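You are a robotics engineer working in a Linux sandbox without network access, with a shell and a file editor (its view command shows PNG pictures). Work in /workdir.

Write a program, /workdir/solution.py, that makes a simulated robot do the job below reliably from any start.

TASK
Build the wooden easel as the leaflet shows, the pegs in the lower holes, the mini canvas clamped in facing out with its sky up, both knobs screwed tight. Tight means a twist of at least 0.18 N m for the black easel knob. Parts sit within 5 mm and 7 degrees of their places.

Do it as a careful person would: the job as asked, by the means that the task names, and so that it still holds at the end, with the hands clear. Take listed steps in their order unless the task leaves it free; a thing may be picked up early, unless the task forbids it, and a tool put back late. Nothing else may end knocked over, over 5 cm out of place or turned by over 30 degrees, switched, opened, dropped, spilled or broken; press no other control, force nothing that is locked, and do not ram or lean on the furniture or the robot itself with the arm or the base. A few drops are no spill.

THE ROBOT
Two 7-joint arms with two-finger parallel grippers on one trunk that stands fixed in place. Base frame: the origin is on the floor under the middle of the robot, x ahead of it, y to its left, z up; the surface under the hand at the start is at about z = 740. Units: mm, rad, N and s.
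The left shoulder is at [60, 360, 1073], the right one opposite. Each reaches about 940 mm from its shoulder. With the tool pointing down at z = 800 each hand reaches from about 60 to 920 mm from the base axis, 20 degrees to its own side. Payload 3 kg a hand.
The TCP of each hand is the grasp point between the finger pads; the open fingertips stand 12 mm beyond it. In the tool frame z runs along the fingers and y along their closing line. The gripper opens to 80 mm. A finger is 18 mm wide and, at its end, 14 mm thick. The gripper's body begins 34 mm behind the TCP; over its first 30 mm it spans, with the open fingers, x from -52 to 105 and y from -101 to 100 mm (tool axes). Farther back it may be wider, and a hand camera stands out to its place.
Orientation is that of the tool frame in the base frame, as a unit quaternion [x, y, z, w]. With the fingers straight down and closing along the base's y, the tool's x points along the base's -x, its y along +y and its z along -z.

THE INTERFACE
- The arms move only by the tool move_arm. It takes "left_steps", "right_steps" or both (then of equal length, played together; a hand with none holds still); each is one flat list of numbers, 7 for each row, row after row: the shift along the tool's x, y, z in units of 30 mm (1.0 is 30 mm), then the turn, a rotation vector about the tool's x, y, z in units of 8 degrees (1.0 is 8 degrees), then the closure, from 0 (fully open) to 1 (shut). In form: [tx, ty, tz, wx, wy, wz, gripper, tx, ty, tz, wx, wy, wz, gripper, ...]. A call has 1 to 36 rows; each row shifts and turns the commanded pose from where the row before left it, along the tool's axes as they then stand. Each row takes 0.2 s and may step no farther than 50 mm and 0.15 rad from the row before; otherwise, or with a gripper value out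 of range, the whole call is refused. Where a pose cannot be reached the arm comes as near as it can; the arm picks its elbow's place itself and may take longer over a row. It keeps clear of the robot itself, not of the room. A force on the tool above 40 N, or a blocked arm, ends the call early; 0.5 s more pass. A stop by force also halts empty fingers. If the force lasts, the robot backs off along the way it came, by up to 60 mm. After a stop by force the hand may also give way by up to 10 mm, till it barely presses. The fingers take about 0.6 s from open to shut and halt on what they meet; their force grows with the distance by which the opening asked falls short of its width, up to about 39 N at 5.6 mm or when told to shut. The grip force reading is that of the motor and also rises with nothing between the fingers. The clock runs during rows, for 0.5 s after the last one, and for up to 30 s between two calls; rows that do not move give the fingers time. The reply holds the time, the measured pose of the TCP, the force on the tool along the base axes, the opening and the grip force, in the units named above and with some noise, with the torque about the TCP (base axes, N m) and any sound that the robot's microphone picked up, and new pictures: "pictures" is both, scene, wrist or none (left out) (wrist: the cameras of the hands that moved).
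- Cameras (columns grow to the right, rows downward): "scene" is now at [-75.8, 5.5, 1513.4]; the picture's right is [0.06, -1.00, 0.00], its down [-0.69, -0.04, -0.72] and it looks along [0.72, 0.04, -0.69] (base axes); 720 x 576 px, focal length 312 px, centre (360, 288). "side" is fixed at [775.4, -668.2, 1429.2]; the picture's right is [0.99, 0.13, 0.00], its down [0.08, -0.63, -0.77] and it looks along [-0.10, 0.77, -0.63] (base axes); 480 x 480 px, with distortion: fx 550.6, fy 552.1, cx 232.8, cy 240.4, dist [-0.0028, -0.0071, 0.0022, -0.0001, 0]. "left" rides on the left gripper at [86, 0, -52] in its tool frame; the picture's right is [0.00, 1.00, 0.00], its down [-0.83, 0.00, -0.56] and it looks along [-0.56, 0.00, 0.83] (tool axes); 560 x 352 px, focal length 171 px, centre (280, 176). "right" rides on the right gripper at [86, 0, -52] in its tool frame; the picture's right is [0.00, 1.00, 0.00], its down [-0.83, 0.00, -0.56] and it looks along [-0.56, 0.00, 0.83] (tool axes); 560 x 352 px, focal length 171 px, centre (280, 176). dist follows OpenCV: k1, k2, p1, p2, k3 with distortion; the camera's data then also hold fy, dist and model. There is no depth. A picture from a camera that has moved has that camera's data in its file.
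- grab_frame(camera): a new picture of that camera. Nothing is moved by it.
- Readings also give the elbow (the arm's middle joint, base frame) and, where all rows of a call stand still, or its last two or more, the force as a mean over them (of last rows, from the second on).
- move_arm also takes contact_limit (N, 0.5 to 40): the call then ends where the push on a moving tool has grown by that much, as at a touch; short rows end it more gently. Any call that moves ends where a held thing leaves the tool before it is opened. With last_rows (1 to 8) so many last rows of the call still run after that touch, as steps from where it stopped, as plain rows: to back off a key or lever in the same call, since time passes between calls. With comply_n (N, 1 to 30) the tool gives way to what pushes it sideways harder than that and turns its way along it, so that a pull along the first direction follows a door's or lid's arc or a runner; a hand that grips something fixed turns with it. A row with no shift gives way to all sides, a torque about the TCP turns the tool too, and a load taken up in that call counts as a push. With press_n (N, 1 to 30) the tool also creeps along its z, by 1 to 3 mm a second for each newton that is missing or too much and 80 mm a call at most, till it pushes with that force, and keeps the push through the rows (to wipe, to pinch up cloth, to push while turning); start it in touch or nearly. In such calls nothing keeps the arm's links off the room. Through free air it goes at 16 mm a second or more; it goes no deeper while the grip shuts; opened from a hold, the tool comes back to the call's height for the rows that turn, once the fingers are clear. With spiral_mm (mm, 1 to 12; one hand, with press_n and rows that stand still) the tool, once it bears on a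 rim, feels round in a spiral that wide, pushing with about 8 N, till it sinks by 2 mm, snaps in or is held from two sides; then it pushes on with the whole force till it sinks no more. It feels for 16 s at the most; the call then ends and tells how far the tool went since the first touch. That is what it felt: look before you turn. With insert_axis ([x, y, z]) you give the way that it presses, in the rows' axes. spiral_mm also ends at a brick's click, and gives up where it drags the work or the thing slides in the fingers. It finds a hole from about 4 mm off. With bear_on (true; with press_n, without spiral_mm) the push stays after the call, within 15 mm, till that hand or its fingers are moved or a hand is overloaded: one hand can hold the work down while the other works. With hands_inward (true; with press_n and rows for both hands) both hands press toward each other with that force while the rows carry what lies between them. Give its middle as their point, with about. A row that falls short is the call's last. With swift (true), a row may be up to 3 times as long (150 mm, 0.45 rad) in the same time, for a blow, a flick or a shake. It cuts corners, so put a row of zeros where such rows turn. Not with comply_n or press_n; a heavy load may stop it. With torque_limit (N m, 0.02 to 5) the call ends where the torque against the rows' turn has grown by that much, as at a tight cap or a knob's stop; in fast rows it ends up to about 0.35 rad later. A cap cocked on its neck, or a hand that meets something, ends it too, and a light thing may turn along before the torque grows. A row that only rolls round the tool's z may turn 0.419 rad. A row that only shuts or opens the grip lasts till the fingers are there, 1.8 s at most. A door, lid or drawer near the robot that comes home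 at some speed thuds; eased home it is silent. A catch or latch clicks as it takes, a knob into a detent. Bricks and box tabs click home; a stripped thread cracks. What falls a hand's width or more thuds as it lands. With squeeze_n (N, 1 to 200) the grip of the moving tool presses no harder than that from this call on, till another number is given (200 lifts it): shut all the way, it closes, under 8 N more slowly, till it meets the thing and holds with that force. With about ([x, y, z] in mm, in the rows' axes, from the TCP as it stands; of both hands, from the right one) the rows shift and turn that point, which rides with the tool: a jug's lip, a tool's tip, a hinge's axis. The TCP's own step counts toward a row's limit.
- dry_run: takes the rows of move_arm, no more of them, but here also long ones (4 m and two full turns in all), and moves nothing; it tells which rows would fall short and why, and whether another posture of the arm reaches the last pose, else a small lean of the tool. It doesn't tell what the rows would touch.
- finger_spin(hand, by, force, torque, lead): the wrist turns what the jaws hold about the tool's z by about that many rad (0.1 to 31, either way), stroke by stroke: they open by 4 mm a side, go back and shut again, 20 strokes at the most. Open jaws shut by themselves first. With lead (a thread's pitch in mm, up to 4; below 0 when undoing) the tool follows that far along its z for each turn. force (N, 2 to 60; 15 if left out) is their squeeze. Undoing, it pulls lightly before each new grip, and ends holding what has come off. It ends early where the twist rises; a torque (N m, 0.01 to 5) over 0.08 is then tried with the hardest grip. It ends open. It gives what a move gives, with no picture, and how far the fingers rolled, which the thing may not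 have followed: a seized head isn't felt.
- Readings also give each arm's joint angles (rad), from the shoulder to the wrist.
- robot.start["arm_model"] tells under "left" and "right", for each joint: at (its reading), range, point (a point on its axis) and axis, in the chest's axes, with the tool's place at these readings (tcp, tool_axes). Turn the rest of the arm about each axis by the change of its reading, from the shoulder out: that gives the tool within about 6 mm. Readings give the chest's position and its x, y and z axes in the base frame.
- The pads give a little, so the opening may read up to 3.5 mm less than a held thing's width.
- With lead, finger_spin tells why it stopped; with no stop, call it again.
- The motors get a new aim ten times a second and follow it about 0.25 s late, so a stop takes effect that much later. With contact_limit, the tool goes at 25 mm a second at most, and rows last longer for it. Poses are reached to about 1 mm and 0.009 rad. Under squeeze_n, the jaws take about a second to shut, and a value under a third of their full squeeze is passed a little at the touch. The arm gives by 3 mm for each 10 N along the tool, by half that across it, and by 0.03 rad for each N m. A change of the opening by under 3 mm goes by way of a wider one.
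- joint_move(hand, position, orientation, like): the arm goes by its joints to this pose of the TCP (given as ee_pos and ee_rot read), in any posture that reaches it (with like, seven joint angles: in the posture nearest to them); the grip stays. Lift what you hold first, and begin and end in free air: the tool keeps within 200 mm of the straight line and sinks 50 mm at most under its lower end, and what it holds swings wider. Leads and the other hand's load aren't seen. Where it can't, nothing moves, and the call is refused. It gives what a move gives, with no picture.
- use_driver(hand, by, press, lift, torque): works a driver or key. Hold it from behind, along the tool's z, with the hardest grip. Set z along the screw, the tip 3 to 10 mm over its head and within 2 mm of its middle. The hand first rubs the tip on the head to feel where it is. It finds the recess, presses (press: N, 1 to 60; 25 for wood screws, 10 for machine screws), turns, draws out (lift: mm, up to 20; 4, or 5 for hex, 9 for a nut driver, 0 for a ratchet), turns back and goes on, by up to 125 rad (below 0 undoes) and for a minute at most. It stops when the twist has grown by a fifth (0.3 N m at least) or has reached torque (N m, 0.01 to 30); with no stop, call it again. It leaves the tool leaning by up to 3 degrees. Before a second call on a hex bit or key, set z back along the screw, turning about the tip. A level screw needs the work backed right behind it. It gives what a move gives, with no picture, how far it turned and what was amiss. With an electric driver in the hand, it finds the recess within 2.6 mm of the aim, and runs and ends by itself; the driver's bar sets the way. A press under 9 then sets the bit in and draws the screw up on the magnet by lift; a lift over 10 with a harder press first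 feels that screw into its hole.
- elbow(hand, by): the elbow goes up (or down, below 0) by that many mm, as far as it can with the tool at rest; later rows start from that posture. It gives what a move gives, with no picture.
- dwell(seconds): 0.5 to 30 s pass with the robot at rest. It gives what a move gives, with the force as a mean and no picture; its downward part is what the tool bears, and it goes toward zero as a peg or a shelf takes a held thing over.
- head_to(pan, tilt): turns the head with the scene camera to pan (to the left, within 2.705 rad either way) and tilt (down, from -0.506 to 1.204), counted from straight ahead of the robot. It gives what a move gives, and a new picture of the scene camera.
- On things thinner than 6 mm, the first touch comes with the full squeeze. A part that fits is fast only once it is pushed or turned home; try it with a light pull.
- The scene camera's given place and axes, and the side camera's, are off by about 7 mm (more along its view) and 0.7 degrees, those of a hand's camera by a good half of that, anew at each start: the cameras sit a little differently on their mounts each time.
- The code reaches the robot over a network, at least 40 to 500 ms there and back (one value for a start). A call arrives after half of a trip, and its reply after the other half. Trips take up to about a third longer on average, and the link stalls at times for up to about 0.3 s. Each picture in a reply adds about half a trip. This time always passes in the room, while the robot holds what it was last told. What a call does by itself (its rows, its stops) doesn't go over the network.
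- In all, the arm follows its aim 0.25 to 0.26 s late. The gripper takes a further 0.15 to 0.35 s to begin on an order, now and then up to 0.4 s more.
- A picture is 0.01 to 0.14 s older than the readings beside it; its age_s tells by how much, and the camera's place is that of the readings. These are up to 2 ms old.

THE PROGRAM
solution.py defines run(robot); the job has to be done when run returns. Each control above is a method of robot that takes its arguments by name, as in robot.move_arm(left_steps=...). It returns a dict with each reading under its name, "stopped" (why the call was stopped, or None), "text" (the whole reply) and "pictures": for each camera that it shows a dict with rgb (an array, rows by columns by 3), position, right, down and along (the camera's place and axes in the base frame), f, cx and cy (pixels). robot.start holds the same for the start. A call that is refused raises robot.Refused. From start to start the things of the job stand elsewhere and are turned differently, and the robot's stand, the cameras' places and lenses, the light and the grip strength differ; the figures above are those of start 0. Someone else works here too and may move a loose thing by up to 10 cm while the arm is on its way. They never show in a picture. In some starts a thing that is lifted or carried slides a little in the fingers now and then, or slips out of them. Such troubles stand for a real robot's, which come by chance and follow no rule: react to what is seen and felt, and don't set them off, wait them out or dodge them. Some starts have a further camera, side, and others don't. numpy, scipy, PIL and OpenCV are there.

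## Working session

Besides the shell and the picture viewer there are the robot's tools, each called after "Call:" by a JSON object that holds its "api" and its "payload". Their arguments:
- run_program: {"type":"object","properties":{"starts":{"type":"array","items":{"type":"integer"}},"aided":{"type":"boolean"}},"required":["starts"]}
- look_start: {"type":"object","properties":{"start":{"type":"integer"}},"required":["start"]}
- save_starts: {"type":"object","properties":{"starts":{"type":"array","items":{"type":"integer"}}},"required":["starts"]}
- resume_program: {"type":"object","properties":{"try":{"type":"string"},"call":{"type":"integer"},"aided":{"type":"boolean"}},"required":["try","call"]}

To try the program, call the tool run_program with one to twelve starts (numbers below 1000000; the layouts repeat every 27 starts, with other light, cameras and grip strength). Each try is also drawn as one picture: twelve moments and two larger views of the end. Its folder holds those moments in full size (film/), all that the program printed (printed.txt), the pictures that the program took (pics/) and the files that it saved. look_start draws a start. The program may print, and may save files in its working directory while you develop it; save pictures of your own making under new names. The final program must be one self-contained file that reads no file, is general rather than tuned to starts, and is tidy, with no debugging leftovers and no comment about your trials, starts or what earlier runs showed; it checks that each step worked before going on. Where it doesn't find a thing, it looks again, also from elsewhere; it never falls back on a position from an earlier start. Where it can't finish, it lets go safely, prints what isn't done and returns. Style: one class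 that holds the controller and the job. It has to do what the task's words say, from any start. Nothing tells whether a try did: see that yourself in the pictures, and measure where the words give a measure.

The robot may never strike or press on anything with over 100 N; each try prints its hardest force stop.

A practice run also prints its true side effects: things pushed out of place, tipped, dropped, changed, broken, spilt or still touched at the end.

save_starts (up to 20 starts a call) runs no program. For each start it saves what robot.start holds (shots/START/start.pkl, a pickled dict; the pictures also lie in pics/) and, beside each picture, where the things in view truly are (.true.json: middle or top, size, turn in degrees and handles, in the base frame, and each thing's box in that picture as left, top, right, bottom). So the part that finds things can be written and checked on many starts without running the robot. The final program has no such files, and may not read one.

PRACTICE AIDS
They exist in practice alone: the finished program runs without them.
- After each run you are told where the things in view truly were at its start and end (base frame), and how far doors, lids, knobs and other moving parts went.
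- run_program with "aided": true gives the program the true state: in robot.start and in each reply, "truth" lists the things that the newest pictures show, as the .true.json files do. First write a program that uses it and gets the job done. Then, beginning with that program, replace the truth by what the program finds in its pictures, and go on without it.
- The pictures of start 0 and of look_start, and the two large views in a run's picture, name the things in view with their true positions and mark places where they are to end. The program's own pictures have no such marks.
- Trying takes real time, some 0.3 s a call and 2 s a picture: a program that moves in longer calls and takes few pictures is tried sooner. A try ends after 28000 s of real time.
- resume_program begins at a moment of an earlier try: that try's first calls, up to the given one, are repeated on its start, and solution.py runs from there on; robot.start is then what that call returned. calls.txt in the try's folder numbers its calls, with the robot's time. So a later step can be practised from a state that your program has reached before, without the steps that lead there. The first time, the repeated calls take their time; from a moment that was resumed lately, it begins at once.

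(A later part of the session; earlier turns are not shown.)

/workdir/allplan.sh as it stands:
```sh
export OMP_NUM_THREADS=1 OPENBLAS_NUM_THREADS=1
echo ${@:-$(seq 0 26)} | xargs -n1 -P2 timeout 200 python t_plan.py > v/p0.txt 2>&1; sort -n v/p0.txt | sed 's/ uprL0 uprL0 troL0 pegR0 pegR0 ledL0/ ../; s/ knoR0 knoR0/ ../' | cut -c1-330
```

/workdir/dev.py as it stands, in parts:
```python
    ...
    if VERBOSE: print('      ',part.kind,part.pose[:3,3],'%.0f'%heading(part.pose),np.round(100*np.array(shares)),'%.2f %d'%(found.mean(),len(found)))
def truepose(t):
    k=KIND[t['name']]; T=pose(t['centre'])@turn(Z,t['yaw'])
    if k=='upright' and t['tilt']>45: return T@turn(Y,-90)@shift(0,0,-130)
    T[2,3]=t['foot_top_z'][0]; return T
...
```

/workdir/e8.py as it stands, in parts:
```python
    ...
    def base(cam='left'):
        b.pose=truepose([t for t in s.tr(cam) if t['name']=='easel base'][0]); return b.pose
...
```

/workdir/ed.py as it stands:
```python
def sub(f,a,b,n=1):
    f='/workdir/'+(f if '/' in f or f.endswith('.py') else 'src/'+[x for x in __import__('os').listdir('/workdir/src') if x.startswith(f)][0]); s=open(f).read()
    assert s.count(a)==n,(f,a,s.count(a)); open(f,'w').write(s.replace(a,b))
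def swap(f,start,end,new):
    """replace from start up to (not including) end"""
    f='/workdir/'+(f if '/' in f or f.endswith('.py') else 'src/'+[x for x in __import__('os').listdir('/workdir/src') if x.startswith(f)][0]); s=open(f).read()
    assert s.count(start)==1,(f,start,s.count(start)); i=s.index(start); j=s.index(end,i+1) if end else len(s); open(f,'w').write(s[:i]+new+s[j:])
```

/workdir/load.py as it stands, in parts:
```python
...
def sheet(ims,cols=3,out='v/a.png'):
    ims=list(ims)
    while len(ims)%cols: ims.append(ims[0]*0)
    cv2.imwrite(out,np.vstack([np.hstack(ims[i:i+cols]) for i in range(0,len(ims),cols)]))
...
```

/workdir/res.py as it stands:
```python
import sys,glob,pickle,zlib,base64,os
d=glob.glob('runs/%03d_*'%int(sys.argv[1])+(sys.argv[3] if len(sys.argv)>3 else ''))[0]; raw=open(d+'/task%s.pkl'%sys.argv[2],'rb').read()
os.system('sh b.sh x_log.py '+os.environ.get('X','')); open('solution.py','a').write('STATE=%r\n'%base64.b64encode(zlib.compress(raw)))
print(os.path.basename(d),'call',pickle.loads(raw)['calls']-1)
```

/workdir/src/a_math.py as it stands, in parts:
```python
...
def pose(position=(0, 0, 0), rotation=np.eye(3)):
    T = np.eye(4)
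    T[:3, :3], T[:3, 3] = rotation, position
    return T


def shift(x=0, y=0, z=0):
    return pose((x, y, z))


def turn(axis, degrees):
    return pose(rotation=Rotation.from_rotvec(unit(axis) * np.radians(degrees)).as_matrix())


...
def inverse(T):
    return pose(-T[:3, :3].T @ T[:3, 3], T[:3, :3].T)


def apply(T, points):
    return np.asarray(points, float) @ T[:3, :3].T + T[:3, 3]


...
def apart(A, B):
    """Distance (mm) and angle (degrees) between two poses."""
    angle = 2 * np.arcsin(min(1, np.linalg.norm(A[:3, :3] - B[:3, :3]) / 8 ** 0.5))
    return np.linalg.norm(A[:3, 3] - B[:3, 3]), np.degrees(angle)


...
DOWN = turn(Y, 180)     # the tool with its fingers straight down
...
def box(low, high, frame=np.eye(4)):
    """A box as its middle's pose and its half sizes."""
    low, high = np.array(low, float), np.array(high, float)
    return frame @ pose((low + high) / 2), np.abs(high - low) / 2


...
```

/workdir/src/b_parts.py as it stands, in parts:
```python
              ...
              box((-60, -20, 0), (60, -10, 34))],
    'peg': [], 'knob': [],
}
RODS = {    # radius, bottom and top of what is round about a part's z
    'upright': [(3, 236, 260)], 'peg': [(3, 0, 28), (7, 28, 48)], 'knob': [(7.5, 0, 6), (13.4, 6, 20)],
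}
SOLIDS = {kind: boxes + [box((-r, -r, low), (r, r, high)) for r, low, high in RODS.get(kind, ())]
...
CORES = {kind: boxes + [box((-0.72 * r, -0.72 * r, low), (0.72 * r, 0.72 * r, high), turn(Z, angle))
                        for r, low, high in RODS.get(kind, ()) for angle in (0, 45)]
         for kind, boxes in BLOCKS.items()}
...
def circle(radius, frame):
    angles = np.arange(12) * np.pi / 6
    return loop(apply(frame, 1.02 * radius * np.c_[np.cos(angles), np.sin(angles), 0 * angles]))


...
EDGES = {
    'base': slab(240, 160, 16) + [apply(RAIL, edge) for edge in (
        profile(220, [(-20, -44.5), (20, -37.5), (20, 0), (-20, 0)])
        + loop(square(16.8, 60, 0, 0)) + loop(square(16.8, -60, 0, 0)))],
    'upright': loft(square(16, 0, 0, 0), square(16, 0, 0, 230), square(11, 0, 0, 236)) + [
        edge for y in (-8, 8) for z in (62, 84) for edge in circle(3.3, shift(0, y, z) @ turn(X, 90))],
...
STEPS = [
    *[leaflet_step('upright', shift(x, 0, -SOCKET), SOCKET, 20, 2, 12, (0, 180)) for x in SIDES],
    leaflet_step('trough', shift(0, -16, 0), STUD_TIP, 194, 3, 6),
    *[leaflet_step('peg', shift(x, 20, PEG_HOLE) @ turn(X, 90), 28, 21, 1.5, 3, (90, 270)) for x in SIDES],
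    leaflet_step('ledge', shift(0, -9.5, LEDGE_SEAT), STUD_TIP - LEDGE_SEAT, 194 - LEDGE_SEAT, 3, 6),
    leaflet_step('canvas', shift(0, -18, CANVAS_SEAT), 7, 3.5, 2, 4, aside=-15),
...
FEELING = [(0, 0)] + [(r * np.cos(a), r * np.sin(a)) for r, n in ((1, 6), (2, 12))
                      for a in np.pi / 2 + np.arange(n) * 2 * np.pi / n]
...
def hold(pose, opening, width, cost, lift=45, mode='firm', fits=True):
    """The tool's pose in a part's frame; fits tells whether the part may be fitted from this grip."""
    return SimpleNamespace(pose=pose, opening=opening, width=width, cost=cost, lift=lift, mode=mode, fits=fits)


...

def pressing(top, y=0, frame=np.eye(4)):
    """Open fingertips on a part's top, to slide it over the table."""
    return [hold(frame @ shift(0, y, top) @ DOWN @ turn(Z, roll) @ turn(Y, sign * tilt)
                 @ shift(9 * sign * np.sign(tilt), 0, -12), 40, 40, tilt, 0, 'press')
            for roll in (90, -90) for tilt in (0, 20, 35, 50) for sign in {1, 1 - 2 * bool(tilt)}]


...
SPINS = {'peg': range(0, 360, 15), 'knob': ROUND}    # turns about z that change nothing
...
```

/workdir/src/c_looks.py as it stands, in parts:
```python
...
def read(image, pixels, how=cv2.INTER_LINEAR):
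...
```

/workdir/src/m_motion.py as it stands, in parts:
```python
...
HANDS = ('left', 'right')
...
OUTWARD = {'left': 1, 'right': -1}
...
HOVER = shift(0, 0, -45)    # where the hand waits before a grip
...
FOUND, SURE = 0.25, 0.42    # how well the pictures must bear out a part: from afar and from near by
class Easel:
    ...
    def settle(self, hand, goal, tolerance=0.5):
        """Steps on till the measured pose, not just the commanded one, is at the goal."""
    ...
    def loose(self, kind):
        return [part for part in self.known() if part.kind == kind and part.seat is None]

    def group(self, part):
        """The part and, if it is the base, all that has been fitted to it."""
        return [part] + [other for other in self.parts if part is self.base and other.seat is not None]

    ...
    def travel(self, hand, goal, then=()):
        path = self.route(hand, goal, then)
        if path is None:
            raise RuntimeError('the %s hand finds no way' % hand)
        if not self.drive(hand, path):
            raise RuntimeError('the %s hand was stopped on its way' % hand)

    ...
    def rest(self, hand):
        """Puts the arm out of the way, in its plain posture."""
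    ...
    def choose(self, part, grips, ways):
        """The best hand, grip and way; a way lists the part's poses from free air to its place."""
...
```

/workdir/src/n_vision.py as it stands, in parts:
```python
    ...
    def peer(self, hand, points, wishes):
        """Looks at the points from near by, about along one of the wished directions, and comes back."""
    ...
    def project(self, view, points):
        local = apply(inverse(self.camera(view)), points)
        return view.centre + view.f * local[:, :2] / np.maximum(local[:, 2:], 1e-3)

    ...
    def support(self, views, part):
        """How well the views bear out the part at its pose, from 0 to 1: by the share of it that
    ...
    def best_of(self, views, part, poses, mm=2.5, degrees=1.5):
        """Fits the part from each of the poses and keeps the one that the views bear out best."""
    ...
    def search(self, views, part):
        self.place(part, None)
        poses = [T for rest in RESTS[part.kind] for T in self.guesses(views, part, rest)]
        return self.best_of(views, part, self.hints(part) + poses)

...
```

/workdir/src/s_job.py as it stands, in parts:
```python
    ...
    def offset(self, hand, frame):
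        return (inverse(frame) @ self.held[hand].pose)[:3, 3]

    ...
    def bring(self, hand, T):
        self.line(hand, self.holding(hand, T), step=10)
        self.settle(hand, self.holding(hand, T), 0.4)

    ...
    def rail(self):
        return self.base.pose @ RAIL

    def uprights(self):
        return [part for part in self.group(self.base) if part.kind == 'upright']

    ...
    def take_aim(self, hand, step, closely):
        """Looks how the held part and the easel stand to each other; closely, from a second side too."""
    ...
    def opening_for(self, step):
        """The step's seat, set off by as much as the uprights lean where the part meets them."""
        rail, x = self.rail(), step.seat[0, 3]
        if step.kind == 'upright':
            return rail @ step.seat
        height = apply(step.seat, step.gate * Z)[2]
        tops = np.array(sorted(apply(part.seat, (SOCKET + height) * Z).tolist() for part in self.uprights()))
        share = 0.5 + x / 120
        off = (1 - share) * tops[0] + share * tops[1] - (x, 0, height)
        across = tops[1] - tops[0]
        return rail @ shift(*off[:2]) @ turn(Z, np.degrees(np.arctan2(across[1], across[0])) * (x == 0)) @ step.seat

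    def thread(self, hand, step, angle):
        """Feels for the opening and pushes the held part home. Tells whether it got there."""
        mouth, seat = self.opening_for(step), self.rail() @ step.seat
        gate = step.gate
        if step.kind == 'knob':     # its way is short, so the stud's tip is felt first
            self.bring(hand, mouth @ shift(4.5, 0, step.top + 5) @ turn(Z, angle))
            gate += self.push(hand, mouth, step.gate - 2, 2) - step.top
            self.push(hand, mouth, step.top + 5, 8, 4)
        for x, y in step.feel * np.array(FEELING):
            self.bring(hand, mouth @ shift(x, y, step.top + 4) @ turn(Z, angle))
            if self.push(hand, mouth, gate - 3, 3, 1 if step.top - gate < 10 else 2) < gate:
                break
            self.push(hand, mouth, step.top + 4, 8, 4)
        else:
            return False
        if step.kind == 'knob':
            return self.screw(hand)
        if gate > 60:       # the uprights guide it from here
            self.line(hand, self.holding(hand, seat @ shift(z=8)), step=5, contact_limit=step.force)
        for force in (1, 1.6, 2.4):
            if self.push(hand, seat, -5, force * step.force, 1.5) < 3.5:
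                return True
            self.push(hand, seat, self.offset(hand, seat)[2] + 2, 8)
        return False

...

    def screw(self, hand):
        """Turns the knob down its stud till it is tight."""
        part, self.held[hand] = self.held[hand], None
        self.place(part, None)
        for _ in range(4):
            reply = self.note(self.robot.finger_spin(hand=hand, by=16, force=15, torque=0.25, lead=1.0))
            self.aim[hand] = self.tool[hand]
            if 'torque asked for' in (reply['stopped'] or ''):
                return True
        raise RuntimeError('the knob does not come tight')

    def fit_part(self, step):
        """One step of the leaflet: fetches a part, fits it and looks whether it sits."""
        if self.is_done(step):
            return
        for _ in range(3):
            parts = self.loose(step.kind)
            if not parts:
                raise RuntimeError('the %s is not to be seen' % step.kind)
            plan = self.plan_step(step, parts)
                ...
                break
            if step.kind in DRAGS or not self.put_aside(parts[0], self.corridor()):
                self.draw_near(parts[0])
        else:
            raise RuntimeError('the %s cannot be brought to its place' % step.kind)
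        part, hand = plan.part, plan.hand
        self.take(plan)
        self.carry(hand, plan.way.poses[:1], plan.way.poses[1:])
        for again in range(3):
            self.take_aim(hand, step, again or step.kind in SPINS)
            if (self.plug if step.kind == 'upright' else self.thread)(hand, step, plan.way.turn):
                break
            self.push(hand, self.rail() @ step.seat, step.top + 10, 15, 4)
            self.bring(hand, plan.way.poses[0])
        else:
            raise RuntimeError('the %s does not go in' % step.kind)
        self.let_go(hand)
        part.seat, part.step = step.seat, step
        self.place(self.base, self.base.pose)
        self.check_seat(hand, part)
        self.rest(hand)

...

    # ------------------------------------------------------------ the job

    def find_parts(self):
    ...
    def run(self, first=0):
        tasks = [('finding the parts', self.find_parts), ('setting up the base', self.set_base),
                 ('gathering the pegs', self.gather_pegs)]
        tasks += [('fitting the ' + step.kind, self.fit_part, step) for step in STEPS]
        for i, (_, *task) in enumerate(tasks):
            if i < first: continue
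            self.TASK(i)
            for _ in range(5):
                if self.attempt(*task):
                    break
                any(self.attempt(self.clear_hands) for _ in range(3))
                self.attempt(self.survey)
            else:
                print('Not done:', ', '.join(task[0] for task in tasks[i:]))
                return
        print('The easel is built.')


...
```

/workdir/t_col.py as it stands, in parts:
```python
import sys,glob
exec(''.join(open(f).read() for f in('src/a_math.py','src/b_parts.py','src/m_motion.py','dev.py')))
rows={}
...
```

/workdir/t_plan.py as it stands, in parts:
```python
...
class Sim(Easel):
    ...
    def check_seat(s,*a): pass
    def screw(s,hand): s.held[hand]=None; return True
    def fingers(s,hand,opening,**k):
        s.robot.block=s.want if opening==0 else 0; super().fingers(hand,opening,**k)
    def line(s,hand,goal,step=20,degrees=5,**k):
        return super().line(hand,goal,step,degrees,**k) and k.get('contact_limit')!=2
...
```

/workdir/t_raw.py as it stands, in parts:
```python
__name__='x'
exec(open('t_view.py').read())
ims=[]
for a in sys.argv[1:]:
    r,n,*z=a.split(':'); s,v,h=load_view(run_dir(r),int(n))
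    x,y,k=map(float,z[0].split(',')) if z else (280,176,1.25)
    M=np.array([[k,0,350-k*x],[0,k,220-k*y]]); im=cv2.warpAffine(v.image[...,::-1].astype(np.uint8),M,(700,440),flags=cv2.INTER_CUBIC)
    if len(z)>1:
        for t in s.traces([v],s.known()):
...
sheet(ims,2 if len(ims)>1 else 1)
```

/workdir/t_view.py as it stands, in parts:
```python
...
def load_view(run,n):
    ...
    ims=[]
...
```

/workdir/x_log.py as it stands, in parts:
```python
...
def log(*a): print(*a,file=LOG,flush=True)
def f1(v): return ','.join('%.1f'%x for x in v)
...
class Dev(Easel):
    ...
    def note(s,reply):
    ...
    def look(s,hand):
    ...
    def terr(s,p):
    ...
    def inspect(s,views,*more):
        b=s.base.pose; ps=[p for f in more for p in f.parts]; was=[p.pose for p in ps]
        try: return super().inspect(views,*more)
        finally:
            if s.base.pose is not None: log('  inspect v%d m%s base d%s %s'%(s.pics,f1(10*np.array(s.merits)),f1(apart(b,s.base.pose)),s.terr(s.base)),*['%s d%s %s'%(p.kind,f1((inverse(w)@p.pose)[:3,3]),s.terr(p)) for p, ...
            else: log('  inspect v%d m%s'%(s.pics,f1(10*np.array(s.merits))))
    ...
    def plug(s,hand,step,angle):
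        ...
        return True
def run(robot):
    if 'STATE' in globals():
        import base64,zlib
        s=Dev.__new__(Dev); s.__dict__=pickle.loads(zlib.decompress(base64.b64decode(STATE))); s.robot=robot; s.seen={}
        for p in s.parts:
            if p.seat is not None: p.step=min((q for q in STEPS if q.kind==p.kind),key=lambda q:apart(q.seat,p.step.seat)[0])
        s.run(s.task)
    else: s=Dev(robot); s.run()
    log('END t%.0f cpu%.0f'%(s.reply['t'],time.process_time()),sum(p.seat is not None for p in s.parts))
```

```bash
cd /workdir; export OMP_NUM_THREADS=1 OPENBLAS_NUM_THREADS=1; awk '{split($6,f,","); if (sqrt(f[1]^2+f[2]^2+f[3]^2)>2.4) print}' runs/034_start111/moves.txt | cut -c1-130; python t_raw.py 034_start111:94:240,270,3:o 034_start111:96:240,270,3:o
```

```text
484 873.6 r 665.7,-72.6,1033.5 F -1.7,-0.5,-2.3 T -0.2,-0.1,0.1 w26.8  push>push
```

View /workdir/v/a.png

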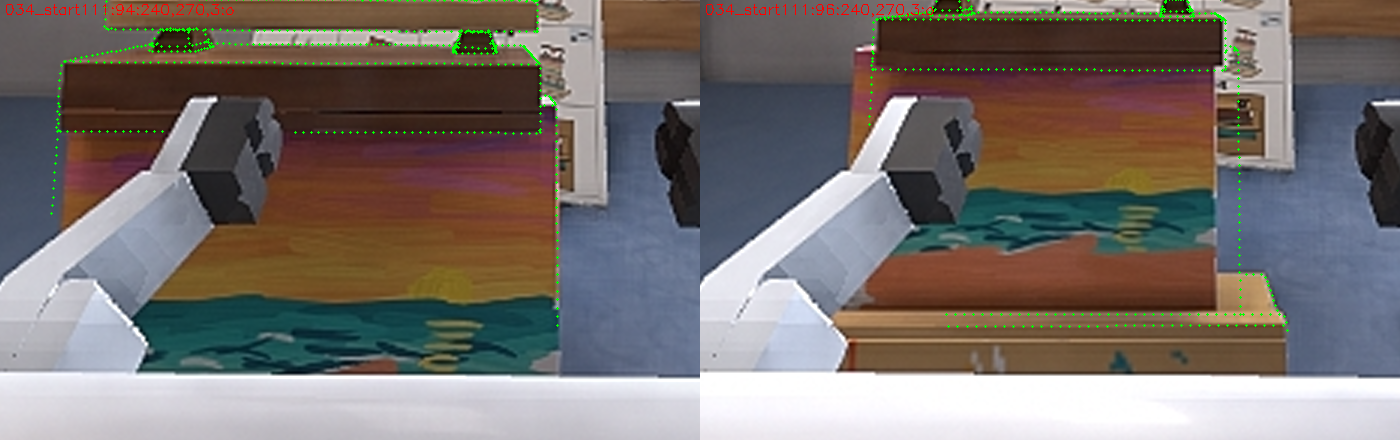

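```bash
cd /workdir; export OMP_NUM_THREADS=1 OPENBLAS_NUM_THREADS=1; cat > t_knob.py <<'E'
__name__='x'
exec(open('t_view.py').read())
import re
cases=[]
for d in sorted(glob.glob('runs/031_*')):
    L=open(d+'/log.txt').read().split('\n')
    for a,b in zip(L,L[1:]):
        if a.startswith('TAKE') and ' knob ' in a and 'confirm' in b:
            n=int(re.search(r'v(\d+)',b).group(1)); s,v,h=load_view(d,n)
            p=min(s.loose('knob'),key=lambda p:np.linalg.norm(p.pose[:3,3]-s.tool[h][:3,3]))
            t=min([t for t in s.truth if 'knob' in t['name']],key=lambda t:np.linalg.norm(p.pose[:3,3]-t['centre']))
            cases.append((s,v,h,p,p.pose,np.array(t['centre'],float)))
print(len(cases))
def test(rods,edges):
    RODS['knob']=rods; EDGES['knob']=edges; E=[]; M=[]
    CORES['knob']=[box((-0.72*r,-0.72*r,lo),(0.72*r,0.72*r,hi),turn(Z,a)) for r,lo,hi in rods for a in (0,45)]
    for s,v,h,p,T,c in cases:
        M.append(s.best_of([v],p,[T])); E.append((p.pose[:3,3]-c)@s.tool[h][:3,:3] if p.pose is not None else np.full(3,np.nan)); p.pose=T
    E=np.array(E)[:,:2]; return 'mean %s sd %s merit %.2f min %.2f'%(np.nanmean(E,0),np.nanstd(E,0),np.mean(M),min(M))
print(test([(7.5,0,6),(13.4,6,20)],[]))
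for r,lo,hi in ((13.4,6,18),(13.4,6,17),(13.4,7,16),(13.4,7,15),(13.8,7,16),(13,7,17)):
    print(r,lo,hi,test([(7.5,0,6),(r,lo,hi)],[]),'|',test([(7.5,0,6),(r,lo,hi)],circle(3.2,shift(z=20))))
ims=[]
for s,v,h,p,T,c in cases[:8]:
    T=pose(c-10*Z); x,y=s.project(v,c[None])[0]; k=8
    M=np.array([[k,0,170-k*x],[0,k,170-k*y]]); im=cv2.warpAffine((255*(v.image[...,::-1]/255)**0.55).astype(np.uint8),M,(340,340),flags=cv2.INTER_CUBIC)
    for (rr,z),col in zip(((3,20),(13.4,16),(13.4,7)),((0,255,0),(255,0,0),(0,255,255))):
        a=np.arange(24)*np.pi/12
        for u in s.project(v,apply(T,np.c_[rr*np.cos(a),rr*np.sin(a),z+0*a])): cv2.circle(im,tuple(np.round(M@(*u,1)).astype(int).tolist()),1,col,-1)
    ims.append(im)
sheet(ims,4)
E
python t_knob.py
```

```text
13
mean [1.6 0.1] sd [0.9 0.7] merit 0.61 min 0.52
13.4 6 18 mean [-0.3  0.1] sd [0.9 0.8] merit 0.69 min 0.57 | mean [-0.3  0.1] sd [0.9 0.8] merit 0.72 min 0.64
13.4 6 17 mean [-0.9  0.1] sd [1.  0.8] merit 0.70 min 0.65 | mean [-0.8  0.1] sd [1.  0.8] merit 0.73 min 0.65
13.4 7 16 mean [-0.8  0.1] sd [0.8 0.8] merit 0.54 min 0.47 | mean [-0.5  0.1] sd [0.9 0.8] merit 0.58 min 0.53
13.4 7 15 mean [0.4 0.2] sd [2.3 0.8] merit 0.52 min 0.38 | mean [-0.3  0.1] sd [0.9 0.8] merit 0.57 min 0.48
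13.8 7 16 mean [-1.3  0.1] sd [0.9 0.7] merit 0.65 min 0.61 | mean [-1.   0.1] sd [0.9 0.7] merit 0.65 min 0.58
13 7 17 mean [0.1 0.2] sd [0.9 0.8] merit 0.54 min 0.47 | mean [-0.1  0.2] sd [0.9 0.8] merit 0.58 min 0.52
```

View /workdir/v/a.png

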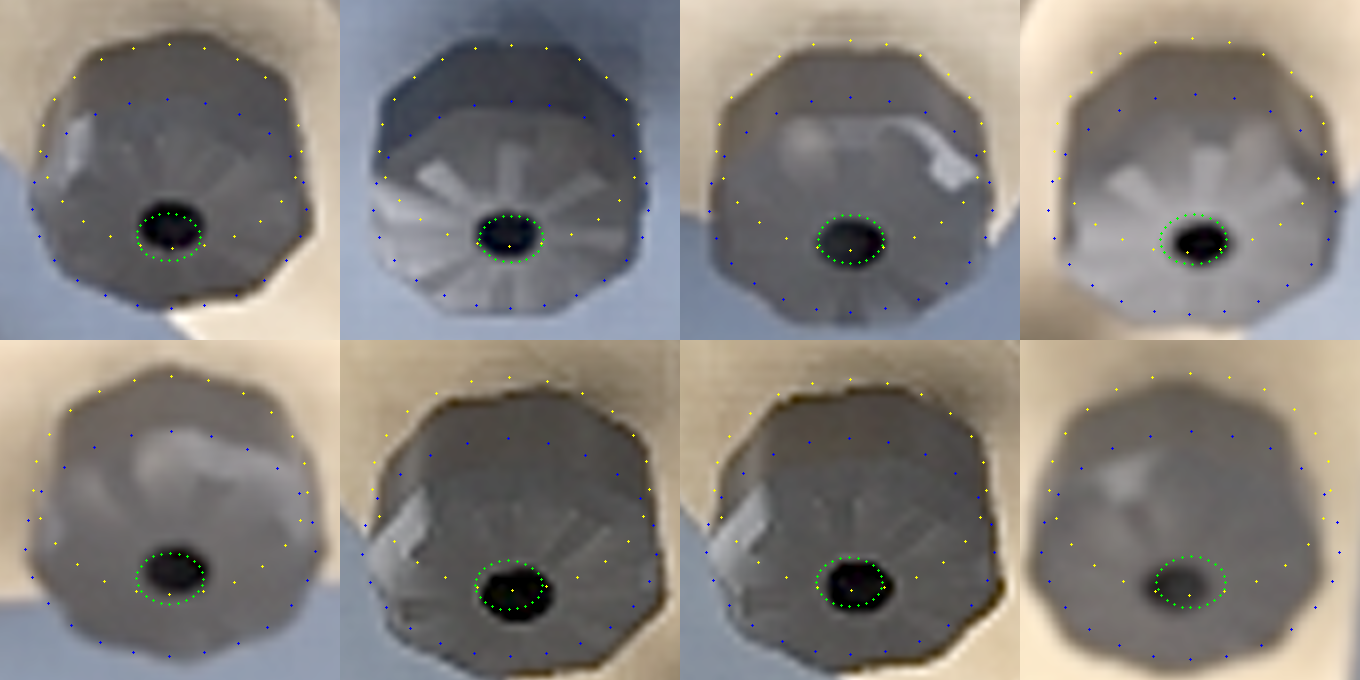

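```bash
cd /workdir; export OMP_NUM_THREADS=1 OPENBLAS_NUM_THREADS=1; python - <<'E'
from ed import *
sub('b_',"""    'peg': [], 'knob': [],
}
RODS""","""    'peg': [], 'knob': [box((-6, -6, 6), (6, 6, 20))],
}
RODS""")
sub('b_',"(13.4, 6, 20)]","(13.4, 6, 17.7)]")
sub('b_',"""    'peg': [], 'knob': [],
}


def edge_points""","""    'peg': [], 'knob': circle(3, shift(z=20)),
}


def edge_points""")
swap('b_',"def pressing(","LYING =",'''def pressing(top, y=0, frame=np.eye(4), opening=40):
    """The fingertips on a part's top, to push it or to slide it over the table."""
    return [hold(frame @ shift(0, y, top) @ DOWN @ turn(Z, roll) @ turn(Y, sign * tilt)
                 @ shift(9 * sign * np.sign(tilt), 0, -12), opening, opening, tilt, 0, 'press')
            for roll in (90, -90) for tilt in (0, 20, 35, 50) for sign in {1, 1 - 2 * bool(tilt)}]


''')
open('src/b_parts.py','a').write('''NUDGES = {      # for each side from which a fitted part is pushed to its seat, the ways to do it
    'canvas': [[push for roll in (0, 90) for push in pressing(89.5, 0, shift(z=55) @ turn(Y, side) @ turn(Z, roll), 0)]
               for side in (90, -90)],
    'peg': [pressing(46.5, -5, opening=0)],
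}
''')
sub('s_',"def thread(self, hand, step, angle):","def thread(self, hand, step, angle, places):")
swap('s_',"        gate = step.gate\n","            self.bring(hand, mouth @ shift(x, y",'''        gate = step.gate
        for x, y in step.feel * np.array(places):
''')
sub('s_',"return self.screw(hand)","return self.screw(hand, seat)")
swap('s_',"    def screw(self, hand):","    def fit_part",'''    def screw(self, hand, seat):
        """Takes a new grip, true to the stud, and turns the knob down till it is tight."""
        knob, grip = self.held[hand], self.grip[hand]
        self.fingers(hand, grip.opening)
        centred, self.in_tool[hand] = knob.pose @ grip.pose, inverse(grip.pose)
        self.settle(hand, centred, 0.4)
        for _ in range(4):
            reply = self.note(self.robot.finger_spin(hand=hand, by=16, force=15, torque=0.25, lead=1.0))
            self.aim[hand] = self.tool[hand]
            if 'torque asked for' in (reply['stopped'] or '') and self.offset(hand, seat)[2] < 3:
                return True
        self.held[hand] = knob.pose = None
        raise RuntimeError('the knob does not come tight')

''')
swap('s_',"        for again in range(3):","                break\n            self.push(hand, self.rail()",'''        for again, places in enumerate([FEELING[:1] + FEELING[:7]] * 2 + [FEELING] * 2):
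            self.take_aim(hand, step, again or step.kind in SPINS)
            if (self.plug(hand, step, plan.way.turn) if step.kind == 'upright'
                    else self.thread(hand, step, plan.way.turn, places)):
''')
sub('s_',"    # ------------------------------------------------------------ the job\n",'''    def nudge(self, part, pushes):
        """Pushes a fitted part to its seat with the closed fingertips."""
        part.pose = self.rail() @ part.step.seat
        plan = self.choose(part, pushes, [SimpleNamespace(poses=[part.pose], cost=0)])
        if plan is None:
            raise RuntimeError('no hand gets at the %s' % part.kind)
        hand, push = plan.hand, part.step.seat @ plan.spin @ plan.grip.pose
        self.opening[hand] = 0.0
        self.travel(hand, self.rail() @ push @ HOVER, [self.rail() @ push])
        self.inspect([self.look(hand)])
        self.settle(hand, self.rail() @ push @ HOVER)
        self.line(hand, self.rail() @ push, step=2, contact_limit=5)
        self.line(hand, self.rail() @ push @ HOVER, step=8)
        self.rest(hand)

    def align(self):
        """Pushes home the canvas and the pegs, which creep while the knobs are turned, and looks the easel over."""
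        for kind, sides in NUDGES.items():
            for part, pushes in itertools.product(self.fitted(kind), sides):
                self.nudge(part, pushes)
        heads = [apply(peg.pose, 47 * Z) for peg in self.fitted('peg')]
        sights = [self.peer(hand, heads + [apply(self.rail(), (0, -30, 150))],
                            [self.base.pose[:3, :3] @ (0.7 * OUTWARD[hand], 1, -0.2)]) for hand in HANDS]
        self.inspect(sights)
        for part in self.group(self.base)[1:]:
            distance, angle = apart(part.seat, part.step.seat)
            DEBUG2(self, sights, part, distance, angle)
            if distance > 4 or angle > 6 or (part.kind in NUDGES and self.support(sights, part) < FOUND):
                raise RuntimeError('the %s does not sit in its place' % part.kind)

    # ------------------------------------------------------------ the job
''')
sub('s_',"""    def uprights(self):
        return [part for part in self.group(self.base) if part.kind == 'upright']""","""    def fitted(self, kind):
        return [part for part in self.group(self.base) if part.kind == kind]""")
sub('s_',"self.uprights()","self.fitted('upright')")
sub('x_log.py',"s.uprights()","s.fitted('upright')")
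sub('s_',"for step in STEPS]\n        for i, (_","for step in STEPS]\n        tasks += [('aligning the canvas and the pegs', self.align)]\n        for i, (_")
sub('dev.py',"def truepose","def DEBUG2(*a): pass\ndef truepose")
sub('x_log.py',"def run(robot):","""def DEBUG2(s,views,part,d,a): log('   final',part.kind,f1((inverse(part.step.seat)@part.seat)[:3,3]),'%.1f m%.2f'%(a,s.support(views,part)),s.terr(part))
def run(robot):""")
sub('t_plan.py',"def screw(s,hand): s.held[hand]=None; return True","def screw(s,hand,seat): s.held[hand]=None; return True\n    def look(s,hand): return None\n    def support(s,*a): return 1")
E
X= python res.py 31 12 111; cat src/*.py > /tmp/all.py; python -c "exec(open('/tmp/all.py').read())" && sh allplan.sh 3 5
```

```text
031_start111 call 406
3 ok cpu 36 t 674 short 0 room 0.11 uprL0>660,600,180 uprLp0>630,25,89 uprL0>780,539,0 basL0>609,-10,-90 uprL0 uprL0 troL0 pegL0 pegR0 ledL0 canR0 claL0 croLp20>840,306,91 croL0 ..
5 ok cpu 53 t 738 short 0 room 0.07 uprL0>660,600,-180 uprL0>660,539,180 pegL0>690,460,0 pegR0>570,-420,-90 basL0>610,-10,-90 uprL0 uprLp0>690,591,180 uprL0 troL0 pegL0 pegR0 ledL0 canR0 claL0 croLp20>831,386,-89 croL0 ..
```

Call:
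{"api": "resume_program", "payload": {"try": "031_start111", "call": 406, "aided": true}}

```text
start 111: the program ran to its end; ended at 2388 s after 954 calls; force stops 0; side effects: none; picture: runs/035_start111/film.png
truly, at the start (base frame, mm): easel base middle [778.0, -4.0, 770.0], turned 77.0 degrees; easel upright middle [576.0, -18.0, 748.0], turned 98.0 degrees; ledge peg middle [548.0, -209.0, 764.0], turned 82.0 degrees; easel upright middle [645.0, -15.0, 748.0], turned 89.0 degrees; ledge peg middle [650.0, -184.0, 764.0], turned -1.0 degrees; brush trough middle [585.0, 405.0, 747.0], turned -75.0 degrees; canvas ledge middle [698.0, 289.0, 751.0], turned -88.0 degrees; dark canvas clamp middle [820.0, 254.0, 751.0], turned -82.0 degrees; crown rail middle [892.0, 276.0, 746.0], turned 91.0 degrees; mini canvas middle [737.0, -315.0, 815.0], turned -63.0 degrees; black easel knob middle [615.0, -323.0, 782.0], turned -84.0 degrees; black easel knob middle [620.0, -371.0, 782.0], turned -84.0 degrees; fittings block middle [613.0, -303.0, 760.0], turned -84.0 degrees; slotted canvas block middle [737.0, -315.0, 757.0], turned -63.0 degrees
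truly, at the end (base frame, mm): easel base middle [610.0, -10.0, 770.0], turned -90.0 degrees; easel upright middle [640.0, 51.0, 895.0], turned -90.0 degrees; ledge peg middle [602.0, 51.0, 827.0], turned -87.0 degrees; easel upright middle [641.0, -69.0, 895.0], turned -90.0 degrees; ledge peg middle [603.0, -69.0, 827.0], turned 93.0 degrees; brush trough middle [608.0, -10.0, 806.0], turned -90.0 degrees; canvas ledge middle [621.0, -9.0, 842.0], turned -90.0 degrees; dark canvas clamp middle [646.0, -9.0, 976.0], turned -90.0 degrees; crown rail middle [660.0, -8.0, 1005.0], turned -89.0 degrees; mini canvas middle [626.0, -10.0, 911.0], turned -90.0 degrees; black easel knob middle [663.0, -69.0, 1021.0], turned -85.0 degrees; black easel knob middle [619.0, -371.0, 782.0], turned -98.0 degrees; fittings block middle [612.0, -304.0, 760.0], turned -85.0 degrees; black canvas cradle middle [632.0, -517.0, 748.0], turned -90.0 degrees; black canvas cradle middle [632.0, -587.0, 748.0], turned -90.0 degrees
Trouble: the knob does not come tight
Trouble: the left hand was stopped while looking round
Trouble: the left hand was stopped on its way
Trouble: the knob does not go in
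Trouble: the left hand was stopped while looking round
Trouble: the knob does not go in
Not done: fitting the knob, fitting the knob, aligning the canvas and the pegs
```

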